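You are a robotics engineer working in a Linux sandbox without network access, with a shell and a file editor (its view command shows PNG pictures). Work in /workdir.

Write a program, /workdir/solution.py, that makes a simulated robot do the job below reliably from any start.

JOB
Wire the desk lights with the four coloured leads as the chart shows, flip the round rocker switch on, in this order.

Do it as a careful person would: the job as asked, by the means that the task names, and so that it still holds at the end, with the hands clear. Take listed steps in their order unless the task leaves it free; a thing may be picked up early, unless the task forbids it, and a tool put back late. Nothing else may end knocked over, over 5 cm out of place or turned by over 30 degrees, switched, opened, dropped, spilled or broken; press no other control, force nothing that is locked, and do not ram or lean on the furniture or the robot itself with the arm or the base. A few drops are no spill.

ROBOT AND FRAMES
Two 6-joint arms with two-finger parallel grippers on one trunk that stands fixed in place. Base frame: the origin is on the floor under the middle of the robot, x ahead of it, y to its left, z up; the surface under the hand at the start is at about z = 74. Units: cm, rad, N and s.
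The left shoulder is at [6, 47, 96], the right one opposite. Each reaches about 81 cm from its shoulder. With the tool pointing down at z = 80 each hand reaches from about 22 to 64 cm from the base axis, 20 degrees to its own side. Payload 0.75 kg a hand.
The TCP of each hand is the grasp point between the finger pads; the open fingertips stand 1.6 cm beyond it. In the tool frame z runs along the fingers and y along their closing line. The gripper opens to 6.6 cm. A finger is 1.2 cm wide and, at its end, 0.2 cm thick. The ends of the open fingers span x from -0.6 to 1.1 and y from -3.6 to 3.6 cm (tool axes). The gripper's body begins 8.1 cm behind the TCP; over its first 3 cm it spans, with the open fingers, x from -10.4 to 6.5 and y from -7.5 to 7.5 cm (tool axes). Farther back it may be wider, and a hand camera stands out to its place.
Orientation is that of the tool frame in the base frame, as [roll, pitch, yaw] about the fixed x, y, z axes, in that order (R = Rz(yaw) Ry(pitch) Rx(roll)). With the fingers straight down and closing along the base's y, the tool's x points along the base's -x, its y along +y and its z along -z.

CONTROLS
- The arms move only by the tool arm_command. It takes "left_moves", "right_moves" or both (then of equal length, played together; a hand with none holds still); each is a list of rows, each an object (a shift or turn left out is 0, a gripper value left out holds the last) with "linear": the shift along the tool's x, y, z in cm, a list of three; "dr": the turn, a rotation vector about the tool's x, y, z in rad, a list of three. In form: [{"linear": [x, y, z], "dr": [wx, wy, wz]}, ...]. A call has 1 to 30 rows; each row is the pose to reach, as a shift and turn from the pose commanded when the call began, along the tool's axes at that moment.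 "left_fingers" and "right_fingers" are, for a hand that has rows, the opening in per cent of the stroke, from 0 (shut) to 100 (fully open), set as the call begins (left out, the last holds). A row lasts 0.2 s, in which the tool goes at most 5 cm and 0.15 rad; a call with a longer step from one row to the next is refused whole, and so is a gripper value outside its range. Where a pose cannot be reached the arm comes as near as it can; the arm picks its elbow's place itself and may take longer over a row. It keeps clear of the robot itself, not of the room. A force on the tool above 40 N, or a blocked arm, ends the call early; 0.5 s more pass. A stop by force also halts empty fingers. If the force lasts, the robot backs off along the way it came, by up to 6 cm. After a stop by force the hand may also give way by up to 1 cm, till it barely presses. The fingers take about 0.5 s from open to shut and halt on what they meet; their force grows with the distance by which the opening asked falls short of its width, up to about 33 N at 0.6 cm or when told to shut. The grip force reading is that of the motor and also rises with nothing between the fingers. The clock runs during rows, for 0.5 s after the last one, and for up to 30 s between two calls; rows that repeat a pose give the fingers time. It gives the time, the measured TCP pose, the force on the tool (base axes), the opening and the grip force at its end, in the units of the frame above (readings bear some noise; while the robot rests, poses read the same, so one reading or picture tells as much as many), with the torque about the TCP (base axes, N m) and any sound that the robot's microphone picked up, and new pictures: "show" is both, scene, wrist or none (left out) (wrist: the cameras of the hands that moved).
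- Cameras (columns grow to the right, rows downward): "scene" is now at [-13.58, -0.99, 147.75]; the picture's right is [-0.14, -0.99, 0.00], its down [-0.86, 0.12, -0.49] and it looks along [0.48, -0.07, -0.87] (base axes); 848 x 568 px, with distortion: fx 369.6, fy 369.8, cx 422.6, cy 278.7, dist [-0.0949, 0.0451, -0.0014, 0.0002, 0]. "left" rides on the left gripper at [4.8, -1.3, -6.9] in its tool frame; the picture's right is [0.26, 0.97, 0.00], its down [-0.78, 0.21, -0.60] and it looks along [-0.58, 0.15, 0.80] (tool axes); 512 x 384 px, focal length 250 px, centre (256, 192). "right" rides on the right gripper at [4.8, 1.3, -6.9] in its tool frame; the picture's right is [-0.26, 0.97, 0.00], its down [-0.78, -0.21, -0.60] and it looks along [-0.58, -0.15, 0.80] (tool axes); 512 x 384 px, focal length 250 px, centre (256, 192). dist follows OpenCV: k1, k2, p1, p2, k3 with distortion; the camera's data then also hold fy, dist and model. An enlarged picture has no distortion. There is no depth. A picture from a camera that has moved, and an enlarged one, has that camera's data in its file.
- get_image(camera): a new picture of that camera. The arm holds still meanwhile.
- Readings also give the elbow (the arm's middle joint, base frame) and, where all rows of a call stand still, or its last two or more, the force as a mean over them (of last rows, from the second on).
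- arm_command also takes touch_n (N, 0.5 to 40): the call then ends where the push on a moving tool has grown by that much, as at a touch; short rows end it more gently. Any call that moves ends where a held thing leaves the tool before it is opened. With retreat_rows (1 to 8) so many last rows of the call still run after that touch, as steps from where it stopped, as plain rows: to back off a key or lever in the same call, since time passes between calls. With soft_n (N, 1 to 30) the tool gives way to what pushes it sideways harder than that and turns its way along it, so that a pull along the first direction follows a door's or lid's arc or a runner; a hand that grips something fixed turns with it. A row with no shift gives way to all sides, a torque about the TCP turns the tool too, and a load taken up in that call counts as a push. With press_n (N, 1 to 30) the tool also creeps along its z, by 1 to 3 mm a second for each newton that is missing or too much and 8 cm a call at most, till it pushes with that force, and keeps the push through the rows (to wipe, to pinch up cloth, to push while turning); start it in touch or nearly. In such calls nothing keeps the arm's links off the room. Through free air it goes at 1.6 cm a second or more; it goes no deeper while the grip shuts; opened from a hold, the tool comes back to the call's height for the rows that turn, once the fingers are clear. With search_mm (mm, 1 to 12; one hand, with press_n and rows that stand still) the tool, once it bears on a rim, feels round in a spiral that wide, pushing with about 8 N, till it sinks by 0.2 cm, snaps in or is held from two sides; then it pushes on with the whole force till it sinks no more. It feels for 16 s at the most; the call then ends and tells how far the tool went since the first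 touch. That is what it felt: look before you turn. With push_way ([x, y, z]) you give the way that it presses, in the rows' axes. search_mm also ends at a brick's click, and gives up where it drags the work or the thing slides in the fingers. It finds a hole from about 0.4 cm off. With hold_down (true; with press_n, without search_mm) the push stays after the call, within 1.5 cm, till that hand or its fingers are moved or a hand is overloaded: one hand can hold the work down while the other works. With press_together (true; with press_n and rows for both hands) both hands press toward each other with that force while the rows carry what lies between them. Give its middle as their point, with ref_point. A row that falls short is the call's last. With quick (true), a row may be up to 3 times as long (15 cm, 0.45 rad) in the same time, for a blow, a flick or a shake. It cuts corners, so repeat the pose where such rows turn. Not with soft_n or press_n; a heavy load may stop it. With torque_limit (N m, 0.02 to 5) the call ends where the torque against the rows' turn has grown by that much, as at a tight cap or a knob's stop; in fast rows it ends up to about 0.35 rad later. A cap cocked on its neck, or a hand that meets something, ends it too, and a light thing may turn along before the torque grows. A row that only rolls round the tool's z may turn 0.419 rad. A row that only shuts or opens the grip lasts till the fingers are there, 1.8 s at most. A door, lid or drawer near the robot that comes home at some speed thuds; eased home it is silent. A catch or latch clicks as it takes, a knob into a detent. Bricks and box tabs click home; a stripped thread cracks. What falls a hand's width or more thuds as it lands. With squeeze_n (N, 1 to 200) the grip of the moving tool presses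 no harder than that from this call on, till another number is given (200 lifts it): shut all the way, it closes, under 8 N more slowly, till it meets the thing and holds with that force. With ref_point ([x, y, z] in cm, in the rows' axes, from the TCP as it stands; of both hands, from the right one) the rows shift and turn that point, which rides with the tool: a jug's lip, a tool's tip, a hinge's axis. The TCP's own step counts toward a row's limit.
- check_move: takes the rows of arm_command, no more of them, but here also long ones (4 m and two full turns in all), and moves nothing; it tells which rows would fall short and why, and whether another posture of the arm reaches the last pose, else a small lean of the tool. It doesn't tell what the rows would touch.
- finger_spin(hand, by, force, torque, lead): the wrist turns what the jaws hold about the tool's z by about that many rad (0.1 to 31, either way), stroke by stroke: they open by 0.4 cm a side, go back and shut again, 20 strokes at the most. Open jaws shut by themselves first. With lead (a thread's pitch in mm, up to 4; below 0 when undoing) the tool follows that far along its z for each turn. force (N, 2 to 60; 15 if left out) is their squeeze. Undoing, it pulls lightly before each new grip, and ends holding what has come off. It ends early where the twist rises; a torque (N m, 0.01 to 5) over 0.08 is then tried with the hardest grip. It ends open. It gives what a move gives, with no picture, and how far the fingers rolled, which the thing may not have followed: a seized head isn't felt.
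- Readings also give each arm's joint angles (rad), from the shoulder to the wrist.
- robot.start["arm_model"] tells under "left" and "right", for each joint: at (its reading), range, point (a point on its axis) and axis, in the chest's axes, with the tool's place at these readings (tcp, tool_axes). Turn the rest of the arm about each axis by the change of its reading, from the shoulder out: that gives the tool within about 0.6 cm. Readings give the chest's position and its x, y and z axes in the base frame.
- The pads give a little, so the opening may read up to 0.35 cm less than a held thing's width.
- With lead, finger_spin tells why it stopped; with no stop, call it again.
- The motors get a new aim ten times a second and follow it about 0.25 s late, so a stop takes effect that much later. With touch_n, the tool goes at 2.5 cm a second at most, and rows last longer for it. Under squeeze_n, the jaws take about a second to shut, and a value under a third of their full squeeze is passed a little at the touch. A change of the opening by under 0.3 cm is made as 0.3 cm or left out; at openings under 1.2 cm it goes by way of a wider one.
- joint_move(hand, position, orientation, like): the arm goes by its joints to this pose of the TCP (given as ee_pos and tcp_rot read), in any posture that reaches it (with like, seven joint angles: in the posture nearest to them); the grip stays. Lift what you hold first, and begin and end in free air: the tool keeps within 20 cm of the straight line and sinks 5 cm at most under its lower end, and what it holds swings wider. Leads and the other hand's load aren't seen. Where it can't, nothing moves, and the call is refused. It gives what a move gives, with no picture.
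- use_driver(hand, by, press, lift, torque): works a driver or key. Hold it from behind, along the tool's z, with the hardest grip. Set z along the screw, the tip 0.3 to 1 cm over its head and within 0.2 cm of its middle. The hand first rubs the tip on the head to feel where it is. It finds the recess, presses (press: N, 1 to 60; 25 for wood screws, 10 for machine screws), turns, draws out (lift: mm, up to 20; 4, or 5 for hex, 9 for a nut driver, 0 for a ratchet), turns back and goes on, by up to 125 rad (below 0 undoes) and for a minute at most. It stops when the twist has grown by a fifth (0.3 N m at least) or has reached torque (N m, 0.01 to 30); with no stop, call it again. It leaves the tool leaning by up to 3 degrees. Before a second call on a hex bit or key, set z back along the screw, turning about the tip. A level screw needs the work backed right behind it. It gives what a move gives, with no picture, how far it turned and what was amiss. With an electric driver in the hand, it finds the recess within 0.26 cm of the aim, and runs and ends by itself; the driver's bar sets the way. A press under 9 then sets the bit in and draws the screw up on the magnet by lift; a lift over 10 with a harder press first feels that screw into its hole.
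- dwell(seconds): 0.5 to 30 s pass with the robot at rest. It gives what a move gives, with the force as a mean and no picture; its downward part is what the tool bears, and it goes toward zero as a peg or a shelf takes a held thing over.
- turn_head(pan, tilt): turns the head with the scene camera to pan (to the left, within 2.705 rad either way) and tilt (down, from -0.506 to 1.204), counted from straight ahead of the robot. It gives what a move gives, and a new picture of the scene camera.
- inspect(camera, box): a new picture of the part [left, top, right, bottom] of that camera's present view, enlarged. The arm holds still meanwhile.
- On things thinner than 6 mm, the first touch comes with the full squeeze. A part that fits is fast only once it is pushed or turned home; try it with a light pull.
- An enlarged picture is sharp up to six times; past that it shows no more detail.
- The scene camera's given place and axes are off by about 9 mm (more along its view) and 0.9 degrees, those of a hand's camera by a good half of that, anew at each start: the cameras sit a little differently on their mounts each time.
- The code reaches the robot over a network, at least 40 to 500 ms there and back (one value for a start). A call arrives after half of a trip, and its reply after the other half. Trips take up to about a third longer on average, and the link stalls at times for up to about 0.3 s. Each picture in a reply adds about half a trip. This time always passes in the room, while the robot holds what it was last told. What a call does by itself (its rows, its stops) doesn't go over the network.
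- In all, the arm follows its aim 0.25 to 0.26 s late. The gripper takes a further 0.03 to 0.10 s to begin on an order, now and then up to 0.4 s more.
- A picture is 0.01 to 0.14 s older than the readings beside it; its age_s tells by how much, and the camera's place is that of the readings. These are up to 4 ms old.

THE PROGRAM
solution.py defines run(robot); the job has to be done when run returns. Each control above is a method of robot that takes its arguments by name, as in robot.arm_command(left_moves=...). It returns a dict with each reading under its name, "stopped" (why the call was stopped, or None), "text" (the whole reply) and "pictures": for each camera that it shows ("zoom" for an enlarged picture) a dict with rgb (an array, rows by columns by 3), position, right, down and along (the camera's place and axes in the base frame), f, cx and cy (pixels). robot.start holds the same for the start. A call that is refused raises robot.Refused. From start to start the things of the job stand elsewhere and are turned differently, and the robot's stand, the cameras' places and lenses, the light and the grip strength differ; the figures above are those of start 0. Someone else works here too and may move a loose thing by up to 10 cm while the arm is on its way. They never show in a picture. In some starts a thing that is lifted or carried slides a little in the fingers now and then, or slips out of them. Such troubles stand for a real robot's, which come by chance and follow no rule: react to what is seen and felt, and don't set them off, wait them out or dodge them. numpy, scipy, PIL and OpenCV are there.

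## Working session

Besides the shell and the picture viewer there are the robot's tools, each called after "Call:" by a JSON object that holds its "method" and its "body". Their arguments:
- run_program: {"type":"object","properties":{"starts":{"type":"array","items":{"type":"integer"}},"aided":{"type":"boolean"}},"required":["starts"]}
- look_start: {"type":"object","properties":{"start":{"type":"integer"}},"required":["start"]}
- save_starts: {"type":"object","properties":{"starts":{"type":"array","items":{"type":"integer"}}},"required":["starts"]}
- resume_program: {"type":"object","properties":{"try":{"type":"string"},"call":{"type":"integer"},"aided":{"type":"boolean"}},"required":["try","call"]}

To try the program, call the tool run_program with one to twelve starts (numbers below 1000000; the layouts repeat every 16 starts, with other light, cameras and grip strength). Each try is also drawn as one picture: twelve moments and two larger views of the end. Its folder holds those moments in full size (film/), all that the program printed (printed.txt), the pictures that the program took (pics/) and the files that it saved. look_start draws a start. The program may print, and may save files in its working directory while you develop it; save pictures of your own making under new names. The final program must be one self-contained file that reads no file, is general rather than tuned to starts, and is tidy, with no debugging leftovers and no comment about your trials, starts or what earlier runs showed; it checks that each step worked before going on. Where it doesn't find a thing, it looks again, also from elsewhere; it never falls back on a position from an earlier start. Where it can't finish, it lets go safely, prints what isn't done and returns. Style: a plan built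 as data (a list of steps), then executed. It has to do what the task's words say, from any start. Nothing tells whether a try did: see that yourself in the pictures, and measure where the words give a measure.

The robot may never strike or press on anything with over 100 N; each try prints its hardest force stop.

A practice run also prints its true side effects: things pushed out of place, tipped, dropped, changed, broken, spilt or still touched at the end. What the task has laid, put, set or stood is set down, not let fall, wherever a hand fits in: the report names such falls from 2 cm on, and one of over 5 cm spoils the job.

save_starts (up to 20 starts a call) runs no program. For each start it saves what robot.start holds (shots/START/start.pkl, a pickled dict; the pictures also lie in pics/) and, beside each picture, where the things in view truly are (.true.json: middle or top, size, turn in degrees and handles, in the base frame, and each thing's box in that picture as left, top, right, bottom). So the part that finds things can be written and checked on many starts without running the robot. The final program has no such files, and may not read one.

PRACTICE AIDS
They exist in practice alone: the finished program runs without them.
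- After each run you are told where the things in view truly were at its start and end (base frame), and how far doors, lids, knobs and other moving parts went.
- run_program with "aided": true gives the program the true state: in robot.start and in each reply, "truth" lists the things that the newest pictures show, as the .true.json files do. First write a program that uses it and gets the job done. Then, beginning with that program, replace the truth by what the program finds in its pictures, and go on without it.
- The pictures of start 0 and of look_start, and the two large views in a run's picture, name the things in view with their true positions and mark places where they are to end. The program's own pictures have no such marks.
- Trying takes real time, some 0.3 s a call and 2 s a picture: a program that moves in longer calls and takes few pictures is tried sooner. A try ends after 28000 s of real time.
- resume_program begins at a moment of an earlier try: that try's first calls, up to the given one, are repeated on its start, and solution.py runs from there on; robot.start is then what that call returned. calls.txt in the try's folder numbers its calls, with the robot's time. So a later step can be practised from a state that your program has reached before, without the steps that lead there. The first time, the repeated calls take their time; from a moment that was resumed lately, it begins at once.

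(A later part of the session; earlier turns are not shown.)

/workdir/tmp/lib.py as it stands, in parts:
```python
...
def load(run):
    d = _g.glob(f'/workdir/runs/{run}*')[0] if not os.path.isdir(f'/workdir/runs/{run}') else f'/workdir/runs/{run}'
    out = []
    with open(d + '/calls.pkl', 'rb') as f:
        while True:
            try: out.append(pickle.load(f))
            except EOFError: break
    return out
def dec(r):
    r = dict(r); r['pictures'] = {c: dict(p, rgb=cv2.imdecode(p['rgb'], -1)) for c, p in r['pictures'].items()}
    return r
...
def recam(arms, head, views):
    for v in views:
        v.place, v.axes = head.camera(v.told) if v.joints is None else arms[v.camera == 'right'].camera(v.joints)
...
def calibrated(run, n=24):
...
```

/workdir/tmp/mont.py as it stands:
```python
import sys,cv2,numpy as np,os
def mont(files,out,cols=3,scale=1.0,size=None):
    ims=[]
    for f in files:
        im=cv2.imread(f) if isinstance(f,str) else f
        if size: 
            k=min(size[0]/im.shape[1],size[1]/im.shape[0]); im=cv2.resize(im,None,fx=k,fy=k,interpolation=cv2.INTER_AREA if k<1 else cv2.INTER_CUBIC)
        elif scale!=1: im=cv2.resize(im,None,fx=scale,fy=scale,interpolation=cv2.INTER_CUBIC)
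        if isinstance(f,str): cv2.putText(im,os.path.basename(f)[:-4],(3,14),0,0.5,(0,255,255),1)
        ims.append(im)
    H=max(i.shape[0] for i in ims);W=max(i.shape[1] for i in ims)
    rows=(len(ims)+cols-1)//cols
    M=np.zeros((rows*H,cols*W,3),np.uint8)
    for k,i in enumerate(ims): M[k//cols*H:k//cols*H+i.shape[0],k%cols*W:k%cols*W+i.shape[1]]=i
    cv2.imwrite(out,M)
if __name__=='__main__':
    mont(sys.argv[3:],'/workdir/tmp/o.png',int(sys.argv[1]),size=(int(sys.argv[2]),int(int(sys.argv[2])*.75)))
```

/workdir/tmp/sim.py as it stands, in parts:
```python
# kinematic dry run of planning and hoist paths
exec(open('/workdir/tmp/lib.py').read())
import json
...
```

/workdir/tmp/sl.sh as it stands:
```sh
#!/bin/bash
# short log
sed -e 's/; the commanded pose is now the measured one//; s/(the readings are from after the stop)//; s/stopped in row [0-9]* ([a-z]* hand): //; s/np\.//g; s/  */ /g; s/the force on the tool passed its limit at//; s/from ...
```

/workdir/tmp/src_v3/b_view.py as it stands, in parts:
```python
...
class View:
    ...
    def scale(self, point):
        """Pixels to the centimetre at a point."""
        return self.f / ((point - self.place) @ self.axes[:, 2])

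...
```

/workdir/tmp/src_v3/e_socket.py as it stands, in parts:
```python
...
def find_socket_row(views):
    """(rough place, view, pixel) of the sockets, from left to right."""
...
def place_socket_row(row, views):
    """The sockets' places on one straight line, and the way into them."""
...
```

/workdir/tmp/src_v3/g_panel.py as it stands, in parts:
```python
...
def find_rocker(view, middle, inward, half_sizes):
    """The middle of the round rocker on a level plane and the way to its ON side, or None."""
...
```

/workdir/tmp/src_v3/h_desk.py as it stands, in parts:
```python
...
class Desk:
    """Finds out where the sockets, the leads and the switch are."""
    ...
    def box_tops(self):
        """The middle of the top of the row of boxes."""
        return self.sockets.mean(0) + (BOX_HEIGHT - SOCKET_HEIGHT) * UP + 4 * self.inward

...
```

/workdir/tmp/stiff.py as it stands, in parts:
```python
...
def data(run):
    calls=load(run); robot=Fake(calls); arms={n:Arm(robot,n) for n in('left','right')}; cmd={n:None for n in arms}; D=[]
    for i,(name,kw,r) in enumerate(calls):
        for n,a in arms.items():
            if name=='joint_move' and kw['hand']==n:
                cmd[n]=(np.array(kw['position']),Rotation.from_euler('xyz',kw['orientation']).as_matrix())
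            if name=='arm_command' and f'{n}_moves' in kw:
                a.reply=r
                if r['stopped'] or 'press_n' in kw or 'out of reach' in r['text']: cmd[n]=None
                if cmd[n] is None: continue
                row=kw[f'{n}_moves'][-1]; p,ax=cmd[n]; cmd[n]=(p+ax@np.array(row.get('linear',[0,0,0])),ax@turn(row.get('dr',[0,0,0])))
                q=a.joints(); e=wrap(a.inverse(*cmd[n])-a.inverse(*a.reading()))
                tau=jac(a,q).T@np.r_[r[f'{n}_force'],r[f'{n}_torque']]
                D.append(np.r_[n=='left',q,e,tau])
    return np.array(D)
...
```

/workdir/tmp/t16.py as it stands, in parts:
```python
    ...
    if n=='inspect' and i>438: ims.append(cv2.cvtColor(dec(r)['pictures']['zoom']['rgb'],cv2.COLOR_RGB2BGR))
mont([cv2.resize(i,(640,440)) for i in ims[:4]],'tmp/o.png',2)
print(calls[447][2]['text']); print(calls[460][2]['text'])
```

Call:
{"method": "run_program", "body": {"starts": [1,3,4,5,8,10]}}

```text
start 1: the program ran to its end; ended at 746 s after 389 calls; force stops 1, the hardest at 40 N; side effects: none; picture: runs/017_start1/film.png
truly, at the start (base frame, cm): blue lead middle [34.2, -19.9, 74.3]; blue plug middle [44.0, -12.3, 74.8], turned -64.0 degrees; blue plug middle [46.9, -17.1, 74.7], turned -65.0 degrees; red lead middle [34.4, -7.3, 74.3]; red plug middle [44.4, 0.9, 74.7], turned -67.0 degrees; red plug middle [46.8, -4.9, 74.7], turned -68.0 degrees; green lead middle [30.8, -38.7, 74.3]; green plug middle [40.8, -30.8, 74.7], turned -66.0 degrees; green plug middle [43.4, -36.7, 74.7], turned -66.0 degrees; yellow lead middle [30.6, 21.2, 74.3]; yellow plug middle [43.2, 23.2, 74.7], turned -96.0 degrees; yellow plug middle [42.6, 16.8, 74.7], turned -96.0 degrees; round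 rocker switch middle [56.8, -8.5, 79.0], turned to -10.0 degrees (shut -10.0, open 10.0); wiring chart middle [70.1, -3.5, 87.3], turned -90.0 degrees
truly, at the end (base frame, cm): blue lead middle [39.2, 21.8, 74.8]; blue plug middle [51.5, 27.0, 76.4], turned -89.0 degrees; blue plug middle [51.4, 13.8, 76.4], turned -90.0 degrees; red lead middle [40.3, -28.7, 75.6]; red plug middle [51.5, -11.8, 76.4], turned -88.0 degrees; red plug middle [51.4, -42.0, 76.4], turned -91.0 degrees; green lead middle [40.1, -10.6, 75.1]; green plug middle [51.5, 4.2, 76.4], turned -90.0 degrees; green plug middle [51.4, -25.5, 76.3], turned -91.0 degrees; yellow lead middle [41.6, -0.6, 77.1]; yellow plug middle [51.5, -5.3, 76.4], turned 90.0 degrees; yellow plug middle [51.4, 9.0, 76.4], turned -89.0 degrees; round rocker switch middle [56.8, -8.6, 79.0], turned to 10.0 degrees (shut -10.0, open 10.0); baluster middle [17.5, 73.7, 79.2], turned -90.0 degrees; baluster middle [17.5, 77.7, 79.2], turned -90.0 degrees; hinge tub middle [64.5, 50.0, 77.4], turned -90.0 degrees
truly, parts that move: round rocker switch turns from -10 (shut) to 10 (open) degrees: -10 at the start, -10 to 10 on the way, 10 at the end
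Trying to wire the blue lead: stopped in row 5 (left hand): the force on the tool passed its limit at 40 N (the readings are from after the stop); the
Trying to wire the green lead: the green plug sits askew in the fingers
The lights are wired and switched on.
real 1166

start 3: the program ran to its end; ended at 674 s after 319 calls; force stops 0; side effects: none; picture: runs/017_start3/film.png
truly, at the start (base frame, cm): blue lead middle [28.5, -5.5, 74.3]; blue plug middle [41.3, -4.6, 74.7], turned -101.0 degrees; blue plug middle [40.1, -10.9, 74.7], turned -101.0 degrees; red lead middle [29.8, 6.5, 74.3]; red plug middle [38.9, 15.5, 74.7], turned -60.0 degrees; red plug middle [42.1, 9.9, 74.7], turned -59.0 degrees; green lead middle [26.5, -24.8, 74.3]; green plug middle [38.3, -19.8, 74.7], turned -82.0 degrees; green plug middle [39.2, -26.1, 74.7], turned -82.0 degrees; yellow lead middle [25.9, 31.1, 74.3]; yellow plug middle [38.7, 31.1, 74.7], turned -104.0 degrees; yellow plug middle [37.1, 24.9, 74.7], turned -104.0 degrees; round rocker switch middle [51.8, 1.5, 79.0], turned to -10.0 degrees (shut -10.0, open 10.0); wiring chart middle [65.1, 6.5, 87.3], turned -90.0 degrees
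truly, at the end (base frame, cm): blue lead middle [34.1, 31.7, 76.7]; blue plug middle [46.5, 23.8, 76.4], turned -90.0 degrees; blue plug middle [46.4, 36.9, 76.4], turned 91.0 degrees; red lead middle [35.2, -17.2, 75.2]; red plug middle [46.4, -32.0, 76.4], turned 89.0 degrees; red plug middle [46.5, -1.8, 76.4], turned 91.0 degrees; green lead middle [36.0, 1.7, 75.4]; green plug middle [46.5, -15.5, 76.4], turned -90.0 degrees; green plug middle [46.5, 14.2, 76.4], turned 90.0 degrees; yellow lead middle [34.3, 9.5, 76.1]; yellow plug middle [46.5, 4.7, 76.5], turned 91.0 degrees; yellow plug middle [46.4, 19.0, 76.3], turned -90.0 degrees; round rocker switch middle [51.8, 1.4, 79.0], turned to 10.0 degrees (shut -10.0, open 10.0); hinge tub middle [59.5, 60.0, 77.4], turned -90.0 degrees; try square middle [67.6, 43.6, 74.7], turned -85.0 degrees
truly, parts that move: round rocker switch turns from -10 (shut) to 10 (open) degrees: -10 at the start, -10 to 10 on the way, 10 at the end
The lights are wired and switched on.
real 963

start 4: the program ran to its end; ended at 685 s after 362 calls; force stops 0; side effects: none; picture: runs/017_start4/film.png
truly, at the start (base frame, cm): blue lead middle [33.6, -22.4, 74.3]; blue plug middle [42.3, -13.0, 74.7], turned -57.0 degrees; blue plug middle [45.7, -18.3, 74.7], turned -57.0 degrees; red lead middle [33.0, 7.0, 74.3]; red plug middle [45.7, 6.4, 74.7], turned -105.0 degrees; red plug middle [44.0, 0.3, 74.7], turned -106.0 degrees; green lead middle [27.2, -30.1, 74.3]; green plug middle [38.0, -22.7, 74.7], turned -68.0 degrees; green plug middle [39.8, -28.8, 74.7], turned -71.0 degrees; yellow lead middle [27.4, 17.7, 74.3]; yellow plug middle [39.9, 21.6, 74.7], turned -88.0 degrees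; yellow plug middle [39.6, 15.0, 74.7], turned -82.0 degrees; round rocker switch middle [56.8, -3.5, 79.0], turned to -10.0 degrees (shut -10.0, open 10.0)
truly, at the end (base frame, cm): blue lead middle [38.8, 25.3, 74.8]; blue plug middle [51.5, 32.0, 76.4], turned -90.0 degrees; blue plug middle [51.5, 18.8, 76.4], turned -90.0 degrees; red lead middle [40.8, -24.1, 75.5]; red plug middle [51.5, -37.0, 76.4], turned 90.0 degrees; red plug middle [51.4, -6.7, 76.4], turned -89.0 degrees; green lead middle [40.8, -3.5, 75.6]; green plug middle [51.5, -20.5, 76.4], turned -90.0 degrees; green plug middle [51.5, 9.2, 76.3], turned 91.0 degrees; yellow lead middle [39.3, 4.5, 76.6]; yellow plug middle [51.4, 14.0, 76.4], turned 89.0 degrees; yellow plug middle [51.5, -0.3, 76.3], turned -90.0 degrees; round rocker switch middle [56.8, -3.6, 79.0], turned to 10.0 degrees (shut -10.0, open 10.0); baluster middle [17.5, 78.7, 79.2], turned -90.0 degrees; hinge tub middle [64.5, 55.0, 77.4], turned -90.0 degrees; baluster middle [17.5, 82.7, 79.2], turned -90.0 degrees
truly, parts that move: round rocker switch turns from -10 (shut) to 10 (open) degrees: -10 at the start, -10 to 10 on the way, 10 at the end
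The lights are wired and switched on.
real 1073

start 5: the program ran to its end; ended at 745 s after 376 calls; force stops 1, the hardest at 40 N; side effects: none; picture: runs/017_start5/film.png
truly, at the start (base frame, cm): blue lead middle [32.6, -24.8, 74.3]; blue plug middle [40.8, -14.9, 74.7], turned -54.0 degrees; blue plug middle [44.5, -20.1, 74.7], turned -54.0 degrees; red lead middle [33.8, 8.5, 74.3]; red plug middle [46.7, 13.2, 74.7], turned -102.0 degrees; red plug middle [45.4, 6.9, 74.7], turned -102.0 degrees; green lead middle [26.1, -33.5, 74.2]; green plug middle [38.9, -33.6, 74.7], turned -106.0 degrees; green plug middle [37.3, -39.8, 74.7], turned -105.0 degrees; yellow lead middle [29.3, 22.5, 74.3]; yellow plug middle [42.0, 21.0, 74.7], turned -111.0 degrees; yellow plug middle [39.7, 15.0, 74.7], turned -111.0 degrees; round rocker switch middle [56.8, -8.5, 79.0], turned to -10.0 degrees (shut -10.0, open 10.0); wiring chart middle [70.5, -1.8, 87.3], turned -88.0 degrees
truly, at the end (base frame, cm): blue lead middle [39.2, 21.9, 75.2]; blue plug middle [51.5, 13.8, 76.3], turned 90.0 degrees; blue plug middle [51.5, 27.0, 76.4], turned 90.0 degrees; red lead middle [40.5, -28.0, 75.2]; red plug middle [51.4, -11.7, 76.3], turned 91.0 degrees; red plug middle [51.5, -42.0, 76.5], turned -90.0 degrees; green lead middle [40.7, -8.4, 75.2]; green plug middle [51.5, -25.5, 76.4], turned -90.0 degrees; green plug middle [51.4, 4.1, 76.3], turned 91.0 degrees; yellow lead middle [39.1, 2.4, 74.9]; yellow plug middle [51.5, 9.0, 76.4], turned -91.0 degrees; yellow plug middle [51.5, -5.3, 76.4], turned -91.0 degrees; round rocker switch middle [56.8, -8.6, 79.0], turned to 10.0 degrees (shut -10.0, open 10.0); baluster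 middle [17.5, 73.7, 79.2], turned -90.0 degrees; baluster middle [17.5, 77.7, 79.2], turned -90.0 degrees; hinge tub middle [64.5, 50.0, 77.4], turned -90.0 degrees
truly, parts that move: round rocker switch turns from -10 (shut) to 10 (open) degrees: -10 at the start, -10 to 10 on the way, 10 at the end
The lights are wired and switched on.
real 1172

start 8: the program ran to its end; ended at 986 s after 432 calls; force stops 0; side effects: none; picture: runs/017_start8/film.png
truly, at the start (base frame, cm): blue lead middle [29.2, -3.3, 74.5]; blue plug middle [42.6, -3.5, 74.7], turned -101.0 degrees; blue plug middle [40.0, -9.1, 74.7], turned -108.0 degrees; red lead middle [30.4, 7.3, 74.3]; red plug middle [42.4, 12.2, 74.7], turned -85.0 degrees; red plug middle [42.8, 5.8, 74.7], turned -85.0 degrees; green lead middle [29.8, -16.6, 74.3]; green plug middle [42.5, -17.4, 74.7], turned -108.0 degrees; green plug middle [40.6, -23.4, 74.7], turned -108.0 degrees; yellow lead middle [31.1, 21.4, 74.4]; yellow plug middle [43.6, 23.9, 74.7], turned -91.0 degrees; yellow plug middle [43.5, 17.8, 74.7], turned -94.0 degrees; round rocker switch middle [51.8, 1.5, 79.0], turned to -10.0 degrees (shut -10.0, open 10.0); wiring chart middle [65.1, 6.5, 87.3], turned -90.0 degrees; try square middle [67.6, 43.6, 74.7], turned -85.0 degrees
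truly, at the end (base frame, cm): blue lead middle [34.2, 32.2, 76.6]; blue plug middle [46.5, 23.8, 76.4], turned -90.0 degrees; blue plug middle [46.5, 37.0, 76.4], turned 90.0 degrees; red lead middle [35.2, -17.2, 74.8]; red plug middle [46.5, -1.8, 76.4], turned -88.0 degrees; red plug middle [46.4, -32.0, 76.3], turned -91.0 degrees; green lead middle [35.2, -0.7, 74.9]; green plug middle [46.5, 14.2, 76.4], turned -89.0 degrees; green plug middle [46.5, -15.5, 76.4], turned -90.0 degrees; yellow lead middle [38.3, 14.5, 77.4]; yellow plug middle [46.4, 4.7, 76.4], turned 89.0 degrees; yellow plug middle [46.5, 19.0, 76.4], turned -90.0 degrees; round rocker switch middle [51.8, 1.4, 79.0], turned to 10.0 degrees (shut -10.0, open 10.0); hinge tub middle [59.5, 60.0, 77.4], turned -90.0 degrees; try square middle [67.6, 43.6, 74.7], turned -85.0 degrees
truly, parts that move: round rocker switch turns from -10 (shut) to 10 (open) degrees: -10 at the start, -10 to 10 on the way, 10 at the end
Trying to wire the red lead: the plug did not snap in
Trying to flip the rocker switch on: the lamps did not light up
The lights are wired and switched on.
real 1433

start 10: the program ran to its end; ended at 1008 s after 463 calls; force stops 1, the hardest at 43 N; side effects: none; picture: runs/017_start10/film.png
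truly, at the start (base frame, cm): blue lead middle [27.5, -4.1, 74.3]; blue plug middle [37.9, 3.3, 74.7], turned -69.0 degrees; blue plug middle [40.2, -2.7, 74.7], turned -69.0 degrees; red lead middle [30.8, 4.0, 74.6]; red plug middle [40.1, 14.0, 74.7], turned -56.0 degrees; red plug middle [43.7, 8.6, 74.7], turned -56.0 degrees; green lead middle [29.0, -32.1, 74.3]; green plug middle [39.1, -24.3, 74.7], turned -67.0 degrees; green plug middle [41.6, -30.2, 74.7], turned -67.0 degrees; yellow lead middle [26.1, 21.9, 74.3]; yellow plug middle [37.3, 28.0, 74.7], turned -75.0 degrees; yellow plug middle [38.9, 21.9, 74.7], turned -75.0 degrees; round rocker switch middle [51.8, 1.5, 79.0], turned to -10.0 degrees (shut -10.0, open 10.0); wiring chart middle [65.2, 3.0, 87.3], turned -89.0 degrees; try square middle [67.6, 43.6, 74.7], turned -85.0 degrees
truly, at the end (base frame, cm): blue lead middle [34.3, 31.4, 74.8]; blue plug middle [46.5, 37.0, 76.4], turned -90.0 degrees; blue plug middle [46.4, 23.8, 76.4], turned -90.0 degrees; red lead middle [35.8, -16.8, 75.4]; red plug middle [46.4, -32.0, 76.5], turned 91.0 degrees; red plug middle [46.4, -1.7, 76.4], turned -90.0 degrees; green lead middle [36.0, 1.6, 75.5]; green plug middle [46.5, -15.5, 76.4], turned -90.0 degrees; green plug middle [46.4, 14.2, 76.4], turned 90.0 degrees; yellow lead middle [34.0, 13.1, 74.9]; yellow plug middle [46.5, 19.0, 76.3], turned -90.0 degrees; yellow plug middle [46.4, 4.7, 76.4], turned -91.0 degrees; round rocker switch middle [51.8, 1.4, 79.0], turned to 10.0 degrees (shut -10.0, open 10.0); hinge tub middle [59.5, 60.0, 77.4], turned -90.0 degrees; try square middle [67.6, 43.6, 74.7], turned -85.0 degrees
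truly, parts that move: round rocker switch turns from -10 (shut) to 10 (open) degrees: -10 at the start, -10 to 10 on the way, 10 at the end
Trying to wire the blue lead: the blue plug sits askew in the fingers
Trying to wire the blue lead: the blue plug sits askew in the fingers
The lights are wired and switched on.
real 1478
```

```bash
cd /workdir && cp -r src tmp/src_v4 && for s in 1 5 8 10; do echo "=== $s"; tmp/sl.sh 017_start$s 140 | grep -v 'grip ->\|calibrate\|choose_order' | grep -B7 -A1 'Trying\|STOP\|thud\|push -> False' ; done; grep -c thud runs/017*/log.txt
```

```text
=== 1
[103] insert left 0
[107] measure_hold -> [-0.01 0. 1.18] pitch 20.7
[111] seek 4 miss [-0.03 -0. 0.03] pose [-0. 21. 0.]
[112] seek -> True went [0.82, 0.07, 0.11] pose [ 0. 19. 1.] t 218.1
[120] survey -> <blue [40.12 15.24] -30 fit 0.75> gaps {0: -0.09}
[120] pick left <blue [40.12 15.24] -30 fit 0.75> 0.35
[122] landing_for -> <blue [40.15 15.35] -23 fit 0.97> 3.0 True
 [call 127] STOP  40 N 
Trying to wire the blue lead:  40 N 
[133] survey -> <blue [40.2 15.03] -30 fit 0.75> gaps {0: -0.09}
--
[277] survey -> gaps {2: 0.1, 4: -0.16}
[280] survey -> <green [ 40.64 -31.07] 20 fit 0.88> <green [ 43.35 -36.84] 30 fit 0.86> gaps {}
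[280] pick right <green [ 43.35 -36.84] 30 fit 0.86> 0.26
[282] landing_for -> <green [ 43.42 -36.92] 25 fit 0.95> 0 False
[288] hoist right over [ 38.46 -35.97] tail [34.35 7.69]
[292] insert right 6
[296] measure_hold -> [-0.17 0. 1.31] pitch 3.6
Trying to wire the green lead: the green plug sits askew in the fingers
[302] lay_down right <green [ 42.85 -25.83] 0 fit 0.00>
=== 5
[113] yielding 12 after [-0.3, -1.1, -0.1] tip [53.44 -5.12] pose [ 0. 15. -1.]
[115] push -> True [7.3, 5.8, -12.3] tip [53.8 -5.23 76.06]
[123] survey -> gaps {2: -0.09, 4: -0.16}
[126] survey -> <blue [ 40.96 -14.79] 40 fit 0.88> <blue [ 44.62 -19.9] 40 fit 0.87> gaps {}
[126] pick right <blue [ 40.96 -14.79] 40 fit 0.88> 0.35
[128] landing_for -> <blue [ 41.01 -14.65] 36 fit 0.97> 0 False
[134] hoist right over [ 38.63 -20.46] tail [42.1 9.56]
 [call 135] heard: thud
[137] lay_down right <blue [ 41.04 -14.79] 0 fit 0.00>
--
[272] pick left <red [45.72 6.92] -10 fit 0.87> 0.35
[274] landing_for -> <red [45.74 6.93] -12 fit 0.97> 0 False
[280] hoist left over [38.95 10.26] tail [ 34.6 -14.44]
[283] lay_down left <red [45.1 6.92] 0 fit 0.00>
[295] survey -> <red [ 30.53 -14.82] -70 fit 0.90> <red [45.51 7.84] 10 fit 0.84> gaps {}
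[295] pick right <red [ 30.53 -14.82] -70 fit 0.90> 0.35
[297] landing_for -> <red [ 30.34 -14.88] -68 fit 0.97> 0 False
 [call 302] STOP  40 N 
[303] hoist right over [33.65 -0.75] tail [ 46.6 -41.44]
=== 8
[151] measure_hold -> [0.07 0. 1.21] pitch 24.5
[155] seek 4 miss [ 0.01 -0.02 -0.04] pose [-0. 24. 0.]
[157] seek -> False went None pose [-2. 21. 3.] t 350.4
[157] yielding 12 after [-2.5, 4.1, 7.0] tip [48.21 -1.89 76.07] pose [-2. 21. 3.]
[158] yielding 17 after [-15.7, 7.3, 2.4] tip [48.18 -2.02 76.14] pose [-1. 25. 0.]
[159] yielding 22 after [-20.7, 7.9, 1.2] tip [48.23 -2.03 76.19] pose [-1. 25. 0.]
[160] yielding 27 after [-26.4, 14.9, 1.0] tip [48.31 -2.04 76.24] pose [-1. 25. 1.]
[162] push -> False [-6.6, 9.6, 4.5] tip [48.37 -2.05 76.28]
[165] measure_hold -> [0.23 0. 1.02] pitch 17.2
[169] seek 6 miss [-0.02 -0.01 0.08] pose [-0. 17. -8.]
[170] seek -> False went [0.75, 0.07, -0.33] pose [-3. 13. -3.] t 387.4
[170] yielding 12 after [-6.7, 8.3, -2.8] tip [48.3 -2.06 76.16] pose [-3. 13. -3.]
[171] yielding 17 after [-17.5, 10.0, -6.2] tip [48.36 -2.07 76.27] pose [-1. 18. -8.]
[172] yielding 22 after [-18.7, 4.2, -3.9] tip [48.37 -2.11 76.25] pose [-1. 18. -8.]
[173] yielding 27 after [-25.4, 12.8, -6.5] tip [48.46 -2.17 76.23] pose [-1. 18. -8.]
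[175] push -> False [-3.8, 5.7, -6.0] tip [49.13 -2.02 76.49]
Trying to wire the red lead: the plug did not snap in
[176] lay_down left <red [37.93 -1.92] 0 fit 0.00>
--
[297] measure_hold -> [0.02 0. 1.29] pitch 18.3
[301] seek 4 miss [-0.02 0.05 0. ] pose [-0. 18. 0.]
[303] seek -> False went None pose [-0. 16. 2.] t 717.3
[303] yielding 12 after [-2.3, 1.8, 9.6] tip [48.36 4.37 76.24] pose [-1. 17. 1.]
[304] yielding 17 after [-17.9, 5.6, 2.3] tip [48.46 4.44 76.22] pose [-0. 19. 0.]
[305] yielding 22 after [-24.6, 9.6, 2.8] tip [48.43 4.39 76.22] pose [-0. 19. 1.]
[306] yielding 27 after [-27.6, 10.5, 0.8] tip [48.49 4.3 76.27] pose [-1. 19. 0.]
[308] push -> False [-8.1, 7.9, 7.9] tip [48.68 4.4 76.32]
[311] measure_hold -> [0.35 0. 1.1 ] pitch 12.0
--
[395] survey -> gaps {5: -0.06, 7: 0.03, 2: -0.06, 4: 0.03, 3: -0.06, 6: -0.11, 0: -0.13, 1: -0.03}
[395] switch_on 0
[405] yielding 6 after [-2.9, 4.0, 5.4] tip [51.66 1. 79.78] pose [-45. 36. 0.]
[406] yielding 12 after [-4.4, 4.6, 13.7] tip [51.74 0.91 79.81] pose [-45. 36. 0.]
[407] yielding 18 after [-1.0, 2.2, 16.8] tip [51.73 0.9 79.81] pose [-45. 36. -0.]
[408] yielding 24 after [2.0, -2.1, 19.7] tip [51.73 0.9 79.81] pose [-45. 36. -0.]
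[409] yielding 30 after [1.2, -0.4, 23.8] tip [51.73 0.89 79.78] pose [-45. 37. -0.]
[411] push -> False [-2.7, 2.1, 3.9] tip [51.75 1. 79.77]
[416] lamps_lit -> 0
Trying to flip the rocker switch on: the lamps did not light up
[416] switch_on 1
=== 10
[100] hoist right over [31.89 -1.24] tail [36.98 13.09]
[103] lay_down right <blue [39.98 -3.01] 0 fit 0.00>
[115] survey -> <blue [40.47 -3.45] 20 fit 0.85> <blue [33.13 8.25] 100 fit 0.82> gaps {}
[115] pick left <blue [33.13 8.25] 100 fit 0.82> 0.26
[117] landing_for -> <blue [32.75 8.23] 92 fit 0.99> 3.0 False
[124] hoist left over [33.84 -0.58] tail [36.98 13.09]
[127] insert left 0
Trying to wire the blue lead: the blue plug sits askew in the fingers
[131] lay_down left <blue [37.98 36.59] 0 fit 0.00>
--
[162] seek -> False went [0.64, -0.04, 0.1] pose [-0. 10. 1.] t 372.9
[162] yielding 12 after [-4.0, -0.1, 6.7] tip [48.38 36.51 76.28] pose [-0. 10. 1.]
[164] push -> True [-1.0, 0.7, -5.0] tip [48.59 36.49 76.44]
[172] survey -> <blue [29.19 7.55] -40 fit 0.74> gaps {0: -0.07}
[172] pick left <blue [29.19 7.55] -40 fit 0.74> 0.35
[174] landing_for -> <blue [29.17 7.26] -33 fit 0.94> 2.4 True
[182] insert left 1
Trying to wire the blue lead: the blue plug sits askew in the fingers
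[185] lay_down left <blue [37.98 23.44] 0 fit 0.00>
 [call 189] STOP  43 N 
[196] survey -> <blue [39.45 23.95] -10 fit 0.79> gaps {0: -0.07}
runs/017_start1/log.txt:0
runs/017_start10/log.txt:0
runs/017_start3/log.txt:0
runs/017_start4/log.txt:0
runs/017_start5/log.txt:1
runs/017_start8/log.txt:0
```

```bash
cd /workdir && tmp/sl.sh 017_start8 140 | grep 'insert\|yield\|push\|seek ->\|hold' | cut -c1-100; python3 - <<'EOF'
exec(open('/workdir/tmp/lib.py').read())
ims=[]
for run,I,J,n in (('017_start1',range(123,129),(122,),'left'),('017_start5',range(298,304),(297,),'right'),('017_start10',range(185,191),(117,130,174,185),'left')):
    calls=load(run)
    for i in I:
        nm,kw,r=calls[i]; print(run,i,nm,len(kw.get(f'{n}_moves',[])),kw.get(f'{n}_fingers'),r.get(f'{n}_ee_pos'),r.get(f'{n}_force'),r.get(f'{n}_grip_width'),(r.get('stopped') or '')[:30])
    for i in J:
        while calls[i][0]!='inspect': i+=1
        r=calls[i][2]
        im=cv2.resize(cv2.cvtColor(dec(r)['pictures']['zoom']['rgb'],cv2.COLOR_RGB2BGR),(380,285)); cv2.putText(im,f'{run[4:]} {i}',(3,20),0,0.6,(255,255,255),2); ims.append(im)
mont(ims,'tmp/o.png',3)
EOF
```

```text
[81] insert left 1
[86] measure_hold -> [-0.02 0. 1.13] pitch 21.7
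[91] seek -> False went [0.66, 0.0, 0.02] pose [-0. 20. 1.] t 194.0
[91] yielding 12 after [1.9, -2.0, -1.3] tip [48.49 23.59 76.48] pose [-0. 20. 1.]
[93] push -> True [-2.0, 1.3, -7.8] tip [48.69 23.56 76.73]
[109] insert left 0
[112] measure_hold -> [0.01 0. 1.28] pitch 15.3
[117] seek -> False went [0.7, -0.09, 0.21] pose [ 0. 13. 0.] t 246.0
[117] yielding 12 after [-2.6, 1.1, 6.6] tip [48.66 36.76 76.65] pose [ 0. 13. 0.]
[119] push -> True [-5.1, 0.9, -5.0] tip [48.76 36.75 76.67]
[141] insert left 5
[145] measure_hold -> [0.07 0. 1.16] pitch 25.9
[151] measure_hold -> [0.07 0. 1.21] pitch 24.5
[157] seek -> False went None pose [-2. 21. 3.] t 350.4
[157] yielding 12 after [-2.5, 4.1, 7.0] tip [48.21 -1.89 76.07] pose [-2. 21. 3.]
[158] yielding 17 after [-15.7, 7.3, 2.4] tip [48.18 -2.02 76.14] pose [-1. 25. 0.]
[159] yielding 22 after [-20.7, 7.9, 1.2] tip [48.23 -2.03 76.19] pose [-1. 25. 0.]
[160] yielding 27 after [-26.4, 14.9, 1.0] tip [48.31 -2.04 76.24] pose [-1. 25. 1.]
[162] push -> False [-6.6, 9.6, 4.5] tip [48.37 -2.05 76.28]
[165] measure_hold -> [0.23 0. 1.02] pitch 17.2
[170] seek -> False went [0.75, 0.07, -0.33] pose [-3. 13. -3.] t 387.4
[170] yielding 12 after [-6.7, 8.3, -2.8] tip [48.3 -2.06 76.16] pose [-3. 13. -3.]
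[171] yielding 17 after [-17.5, 10.0, -6.2] tip [48.36 -2.07 76.27] pose [-1. 18. -8.]
[172] yielding 22 after [-18.7, 4.2, -3.9] tip [48.37 -2.11 76.25] pose [-1. 18. -8.]
[173] yielding 27 after [-25.4, 12.8, -6.5] tip [48.46 -2.17 76.23] pose [-1. 18. -8.]
[175] push -> False [-3.8, 5.7, -6.0] tip [49.13 -2.02 76.49]
[199] insert right 5
[203] measure_hold -> [ 0.17 -0. 1.73] pitch 18.2
[209] measure_hold -> [ 0.15 -0. 1.79] pitch 17.0
[214] seek -> False went [0.53, -0.05, 0.11] pose [ 2. 13. -5.] t 500.2
[214] yielding 12 after [-1.3, -1.6, 0.7] tip [48.04 -1.86 76.54] pose [ 2. 13. -5.]
[215] yielding 17 after [-7.3, 4.1, -11.4] tip [48.25 -1.86 76.88] pose [-1. 18. -0.]
[216] yielding 22 after [-12.1, 4.4, -9.3] tip [48.34 -1.92 76.99] pose [-1. 18. -0.]
[217] yielding 27 after [-16.9, -2.4, -11.8] tip [48.46 -1.94 77.02] pose [-1. 18. -0.]
[219] push -> True [-1.0, -2.0, -18.2] tip [48.97 -1.87 77.24]
[235] insert right 7
[238] measure_hold -> [ 0.02 -0. 1.23] pitch 13.5
[243] seek -> False went [0.7, -0.16, 0.1] pose [-0. 10. -1.] t 565.4
[243] yielding 12 after [1.5, 1.5, 0.5] tip [ 47.91 -32.15 76.55] pose [-0. 10. -1.]
[245] push -> True [-2.3, 0.6, -4.6] tip [ 48.06 -32.2 76.57]
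[267] insert left 2
[271] measure_hold -> [0.08 0. 1.08] pitch 19.5
[276] seek -> False went [0.64, -0.04, 0.18] pose [ 0. 18. 2.] t 658.2
[276] yielding 12 after [-0.9, 0.0, 3.5] tip [48.43 18.72 76.69] pose [ 0. 18. 2.]
[278] push -> True [-3.9, 3.6, -5.1] tip [48.59 18.73 76.66]
[294] insert left 4
[297] measure_hold -> [0.02 0. 1.29] pitch 18.3
[303] seek -> False went None pose [-0. 16. 2.] t 717.3
[303] yielding 12 after [-2.3, 1.8, 9.6] tip [48.36 4.37 76.24] pose [-1. 17. 1.]
[304] yielding 17 after [-17.9, 5.6, 2.3] tip [48.46 4.44 76.22] pose [-0. 19. 0.]
[305] yielding 22 after [-24.6, 9.6, 2.8] tip [48.43 4.39 76.22] pose [-0. 19. 1.]
[306] yielding 27 after [-27.6, 10.5, 0.8] tip [48.49 4.3 76.27] pose [-1. 19. 0.]
[308] push -> False [-8.1, 7.9, 7.9] tip [48.68 4.4 76.32]
[311] measure_hold -> [0.35 0. 1.1 ] pitch 12.0
[316] seek -> False went [0.63, 0.04, -0.24] pose [-2. 8. 2.] t 748.6
[316] yielding 12 after [-3.2, 3.6, -1.5] tip [48.31 4.39 76.19] pose [-2. 8. 2.]
[317] yielding 17 after [-13.6, 2.2, -5.4] tip [48.43 4.45 76.17] pose [-0. 12. 0.]
[318] yielding 22 after [-20.9, 4.2, -4.9] tip [48.46 4.41 76.3 ] pose [-0. 13. 0.]
[319] yielding 27 after [-25.2, 8.4, -1.4] tip [48.58 4.41 76.34] pose [-1. 12. 0.]
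[321] push -> True [-10.6, 10.8, -6.4] tip [48.75 4.39 76.58]
[343] insert right 6
[347] measure_hold -> [ 0.14 -0. 1.24] pitch 15.2
[352] seek -> False went [0.32, -0.09, -0.08] pose [ 0. 13. -2.] t 848.7
[352] yielding 12 after [-1.1, -1.1, 5.4] tip [ 47.82 -15.58 76.36] pose [ 0. 13. -2.]
[353] yielding 17 after [-9.0, 2.2, -10.3] tip [ 47.91 -15.65 76.45] pose [-0. 15. -0.]
[355] push -> True [1.8, 2.3, -12.9] tip [ 48.37 -15.63 76.7 ]
[373] insert left 3
[376] measure_hold -> [-0.21 -0. 1.38] pitch 20.1
[381] seek -> False went [0.5, 0.07, 0.0] pose [-1. 19. 2.] t 907.0
[381] yielding 12 after [-2.3, 2.0, 5.1] tip [47.91 13.92 76.49] pose [-1. 19. 2.]
[382] yielding 17 after [-14.7, 2.1, -3.9] tip [48.06 13.92 76.58] pose [-1. 20. 0.]
[384] push -> True [-3.5, 1.9, -7.0] tip [48.44 13.96 76.91]
[405] yielding 6 after [-2.9, 4.0, 5.4] tip [51.66 1. 79.78] pose [-45. 36. 0.]
[406] yielding 12 after [-4.4, 4.6, 13.7] tip [51.74 0.91 79.81] pose [-45. 36. 0.]
[407] yielding 18 after [-1.0, 2.2, 16.8] tip [51.73 0.9 79.81] pose [-45. 36. -0.]
[408] yielding 24 after [2.0, -2.1, 19.7] tip [51.73 0.9 79.81] pose [-45. 36. -0.]
[409] yielding 30 after [1.2, -0.4, 23.8] tip [51.73 0.89 79.78] pose [-45. 37. -0.]
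[411] push -> False [-2.7, 2.1, 3.9] tip [51.75 1. 79.77]
[425] yielding 6 after [-1.3, 1.3, 4.5] tip [51.69 0.6 79.81] pose [-45. 36. -0.]
[427] push -> True [-1.5, 0.7, 3.9] tip [51.63 0.47 79.67]
017_start1 123 arm_command 2 36.36363636363637 [36.04, 17.47, 79.59] [3.2, -3.9, -2.0] 2.4 
017_start1 124 arm_command 2 None [36.12, 17.46, 78.13] [-2.4, 2.1, 1.9] 2.4 
017_start1 125 arm_command 2 None [36.43, 17.36, 77.35] [-1.7, 2.7, 2.3] 2.4 
017_start1 126 arm_command 4 None [36.96, 17.03, 75.83] [-4.1, 3.7, 5.8] 2.42 
017_start1 127 arm_command 6 None [37.81, 16.17, 75.85] [1.1, -1.2, -0.2] 2.4 stopped in row 5 (left hand): 
017_start1 128 arm_command 6 None [37.92, 16.21, 86.68] [0.1, -0.7, -3.4] 2.4 
017_start5 298 arm_command 1 36.36363636363637 [30.2, -12.88, 79.37] [-1.8, -3.8, 0.9] 2.39 
017_start5 299 arm_command 2 None [30.42, -12.98, 78.52] [-0.5, 1.7, 3.2] 2.39 
017_start5 300 arm_command 2 None [30.47, -13.28, 77.65] [0.6, 0.4, 1.9] 2.39 
017_start5 301 arm_command 4 None [30.73, -13.73, 76.1] [-1.2, 2.9, 12.3] 2.45 
017_start5 302 arm_command 3 0.0 [30.33, -13.77, 76.09] [-0.8, -0.2, 0.0] 1.32 stopped in row 1 (right hand):
017_start5 303 arm_command 4 None [30.57, -13.75, 80.93] [1.1, 2.4, -4.1] 1.32 
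017_start10 185 inspect 0 None None None None 
017_start10 186 arm_command 6 None [37.4, 23.19, 78.03] [0.1, -0.7, 1.3] 1.44 
017_start10 187 arm_command 2 None [37.42, 23.1, 76.84] [-0.1, 0.0, 1.1] 1.44 
017_start10 188 arm_command 2 None [37.21, 23.18, 75.92] [-3.2, 1.3, 6.7] 1.44 
017_start10 189 arm_command 3 72.72727272727273 [37.39, 24.05, 76.01] [-1.7, 0.2, 0.5] 4.1 stopped in row 1 (left hand): 
017_start10 190 arm_command 4 None [36.87, 23.55, 79.67] [2.5, -1.7, -3.3] 4.1 
```

View /workdir/tmp/o.png

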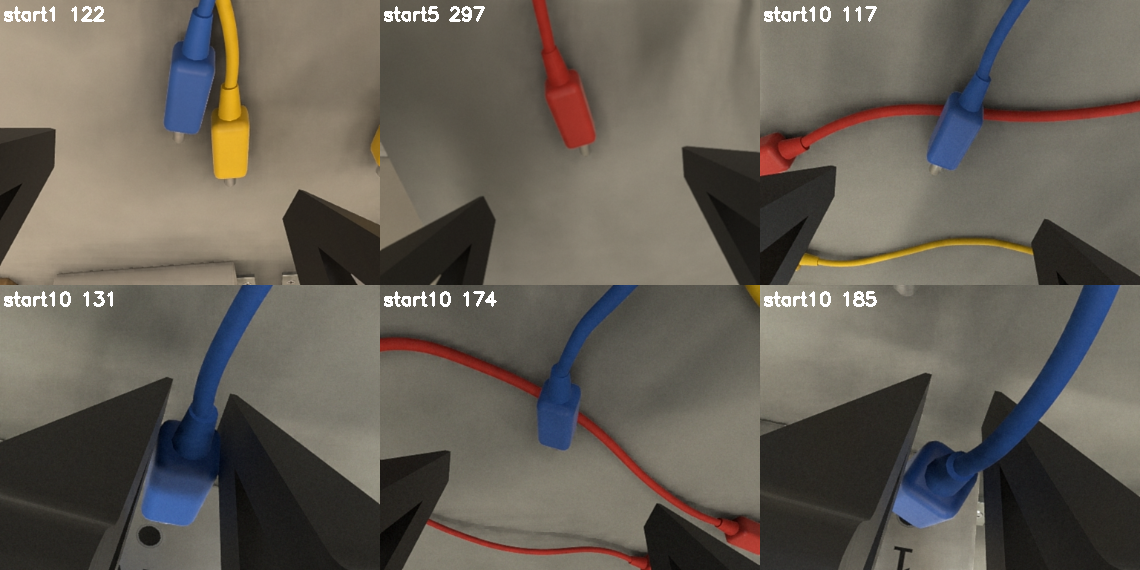

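```bash
cd /workdir && cat > tmp/tq.py <<'EOF'
exec(open('/workdir/tmp/lib.py').read())
import re
for run in sys.argv[1:]:
    calls=load(run); log=open(f'runs/{run}/log.txt').read().split('\n'); arm=None
    for l in log:
        if m:=re.match(r'\[\d+\] insert (\w+) (\d)',l): arm,s=m.groups()
        if m:=re.match(r'\[(\d+)\] seek',l): i=int(m[1]); r=calls[i][2]; F0=np.array(r[f'{arm}_force']); T0=np.array(r[f'{arm}_torque']); print(f'\n{run[4:]} {arm[0]}{s}',end=' ')
        if 'switch_on' in l: break
        if m:=re.match(r'\[(\d+)\] yielding (\d+)',l):
            r=calls[int(m[1])+1][2]; F=np.array(r[f'{arm}_force'])-F0; T=np.array(r[f'{arm}_torque'])-T0
            print(f"|{m[2]}{'*' if r.get('heard') else ' '} {F[0]:.0f},{F[1]:.0f},{F[2]:.0f} T {T[0]*100:.0f},{T[1]*100:.0f},{T[2]*100:.0f}",end=' ')
EOF
python3 tmp/tq.py 017_start8 017_start10 017_start1 017_start5 017_start4 017_start3 016_start14 016_start0 | grep '|'
```

```text
start8 l1 |12* -10,0,-9 T -7,28,-2 
start8 l0 |12* -11,1,-9 T -5,43,1 
start8 l5 |12  -11,-1,0 T 0,3,-1 |17  -16,-0,-1 T -2,16,1 |22  -22,7,-1 T -1,8,11 |27  -24,10,-0 T 14,18,25 
start8 l5 |12  -12,2,-7 T 6,12,-3 |17  -14,-3,-5 T 19,28,6 |22  -20,5,-7 T 0,16,13 |27  -18,6,-14 T 5,28,5 
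start8 r5 |12  -2,11,-13 T -16,23,-10 |17  -7,11,-10 T -30,26,-11 |22  -12,5,-13 T -29,19,-19 |27* -8,9,-16 T -27,16,-12 
start8 r7 |12* -5,1,-7 T -1,23,3 
start8 l2 |12* -9,-1,-8 T -12,32,0 
start8 l4 |12  -13,0,1 T 0,20,2 |17  -19,4,2 T 0,16,1 |22  -22,5,-0 T 0,26,8 |27  -26,8,-1 T 1,33,10 
start8 l4 |12  -9,-4,-7 T 15,37,16 |17  -16,-2,-6 T 2,20,5 |22  -20,3,-3 T 9,26,8 |27* -27,10,-10 T -13,-43,3 
start8 r6 |12  -5,6,-11 T -3,20,7 |17* -7,7,-13 T -19,42,0 
start8 l3 |12  -11,-0,-4 T 12,49,6 |17* -14,0,-7 T -3,23,-19 
start10 l0 |12* -9,-2,-7 T -6,34,4 
start10 l2 |12  -15,2,3 T 2,14,-5 |17  -17,1,1 T 6,31,4 |22* -15,-3,-2 T 6,44,11 
start10 l3 |12  -14,2,-2 T -12,7,-13 |17* -14,-0,-6 T -19,19,-16 
start1 r7 |12* -9,-0,-10 T 3,22,4 
start1 r4 |12  -4,9,-9 T -14,24,-6 |17* -3,13,-11 T -16,24,0 
start1 l3 |12* -10,1,-10 T 5,20,-12 
start5 r4 |12* -0,12,-16 T -23,35,-8 
start5 l0 |12* -9,-1,-7 T -13,21,-2 
start5 l3 |12  -8,-2,-3 T -5,15,-13 |17  -11,-3,-3 T -2,13,-7 |22* -16,-1,-4 T 3,16,-4 
start5 r5 |12  -5,8,-3 T -26,18,-7 |17  -11,5,1 T -18,11,-9 |22  -12,8,-6 T -14,29,-2 |27* -15,5,-6 T -35,47,-8 
start5 r7 |12* -6,2,-12 T -9,21,11 
start4 l1 |12* -9,-1,-8 T -2,26,-11 
start4 r7 |12* -10,-1,-12 T 8,21,-6 
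start3 r7 |12* -12,1,-5 T 11,36,-5 
start3 l2 |12* -8,-1,-9 T 1,34,-13 
start3 r6 |12  -5,7,-7 T -24,31,-8 |17  -8,8,-9 T -20,42,-7 |22* -11,8,-7 T -14,38,-5 
start3 l3 |12* -7,-4,-12 T 3,29,-8 
start14 l0 |12* -6,-2,-10 T -10,35,2 
start14 r5 |12* -7,10,-14 T -16,33,-4 
start14 r7 |12  -7,1,-10 T -6,31,-3 |17* -9,2,-12 T -1,35,-9 
start14 l2 |12  -12,0,-4 T 6,37,2 |17* -14,0,-7 T -4,29,-13 
start14 r4 |12* 3,16,-7 T -29,32,-11 
start0 l0 |12* -12,-0,-10 T -4,33,3 
start0 r7 |12* -21,-2,-8 T -4,45,-10 
start0 l4 |12* 2,-4,0 T -13,-13,-1 
start0 r6 |12  -8,3,-12 T -1,28,5 |17* -5,11,-18 T -14,41,-5 
start0 l3 |12* -30,10,-4 T -14,3,-4 
```

```bash
cd /workdir && cat > tmp/t18.py <<'EOF'
exec(open('/workdir/tmp/lib.py').read())
import re
for run in sys.argv[1:]:
    calls,arms,head,V=calibrated(run); log=open(f'runs/{run}/log.txt').read()
    row=find_socket_row([v for v in V[:3]]) if 0 else None
    d=Desk(arms,head)
    for v in V[:3]: v.place,v.axes=v.told
    row=find_socket_row(V[:3]); recam(arms,head,V); d.sockets,d.inward=place_socket_row(row,V[:24]); mid=d.sockets[4:6].mean(0)
    out=[]
    for m in re.finditer(r'\[(\d+)\] switch_on',log):
        i=int(m[1]); vs=[v for v in V if v.index>i][:3]; vs=[v for v in vs if v.camera!='scene' or v.scale(mid)>12]
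        s=[v for v in vs if v.camera=='scene'][0]; h=[v for v in vs if v.camera!='scene'][0]
        c=find_rocker(s,d.box_tops(),d.inward,(16,4))[0]; c2=find_rocker(h,c,d.inward,(3,3))
        t=re.search(r'yielding 6 .*? tip \[(.*?)\]',log[m.start():])[1]
        out.append(f'scene {c-mid} {h.camera} {c2[0]-mid if c2 else None} tip {np.array(t.split(),float)-mid}')
    g=[r[f'{n}_grip_force'] for _,_,r in calls for n in('left','right') if 1.1<r.get(f'{n}_grip_width',0)<1.45]
    print(run,*out,'grip',np.percentile(g,[10,50,90]))
EOF
python3 tmp/t18.py 017_start8 017_start10 017_start1 017_start5 017_start4 & python3 tmp/t18.py 017_start3 016_start14 016_start0 016_start7 016_start12; wait
```

```text
017_start3 scene [ 3.75 -0.09  2.25] left None tip [ 3.95 -0.58  3.27] grip [32.6 33.  33.4]
016_start14 scene [ 3.7  -0.04  2.25] right [ 3.65 -0.14  2.25] tip [ 3.63 -0.66  3.09] grip [30.7  31.   31.39]
016_start0 scene [ 3.75 -0.05  2.24] left [3.6  0.15 2.24] tip [ 3.64 -0.4   2.99] grip [32.6 33.  33.4]
016_start7 scene [ 3.75 -0.13  2.24] right [ 3.75 -0.18  2.24] tip [ 3.8  -0.85  3.1 ] grip [26.7 27.  27.3]
016_start12 scene [ 3.75 -0.06  2.25] left [ 3.7  -0.01  2.25] tip [ 3.74 -0.59  3.05] grip [32.6 33.  33.4]
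017_start8 scene [ 3.7  -0.04  2.25] left [3.7  0.11 2.25] tip [ 3.78 -0.35  3.13] scene [ 3.7  -0.04  2.25] left None tip [ 3.81 -0.75  3.16] grip [29.6 30.  30.4]
017_start10 scene [ 3.7  -0.05  2.25] left [ 3.75 -0.05  2.25] tip [ 3.78 -0.55  3.08] grip [24.7 25.  25.5]
017_start1 scene [ 3.7  -0.04  2.25] right [ 3.7  -0.14  2.25] tip [ 3.67 -0.69  3.1 ] grip [24.13 25.   25.37]
017_start5 scene [3.7  0.   2.24] right [3.9  0.   2.24] tip [ 3.96 -0.63  3.09] grip [23.7 24.  24.3]
017_start4 scene [ 3.75 -0.08  2.26] right [ 3.75 -0.23  2.26] tip [ 3.89 -0.88  3.07] grip [26.7 27.  27.4]
```

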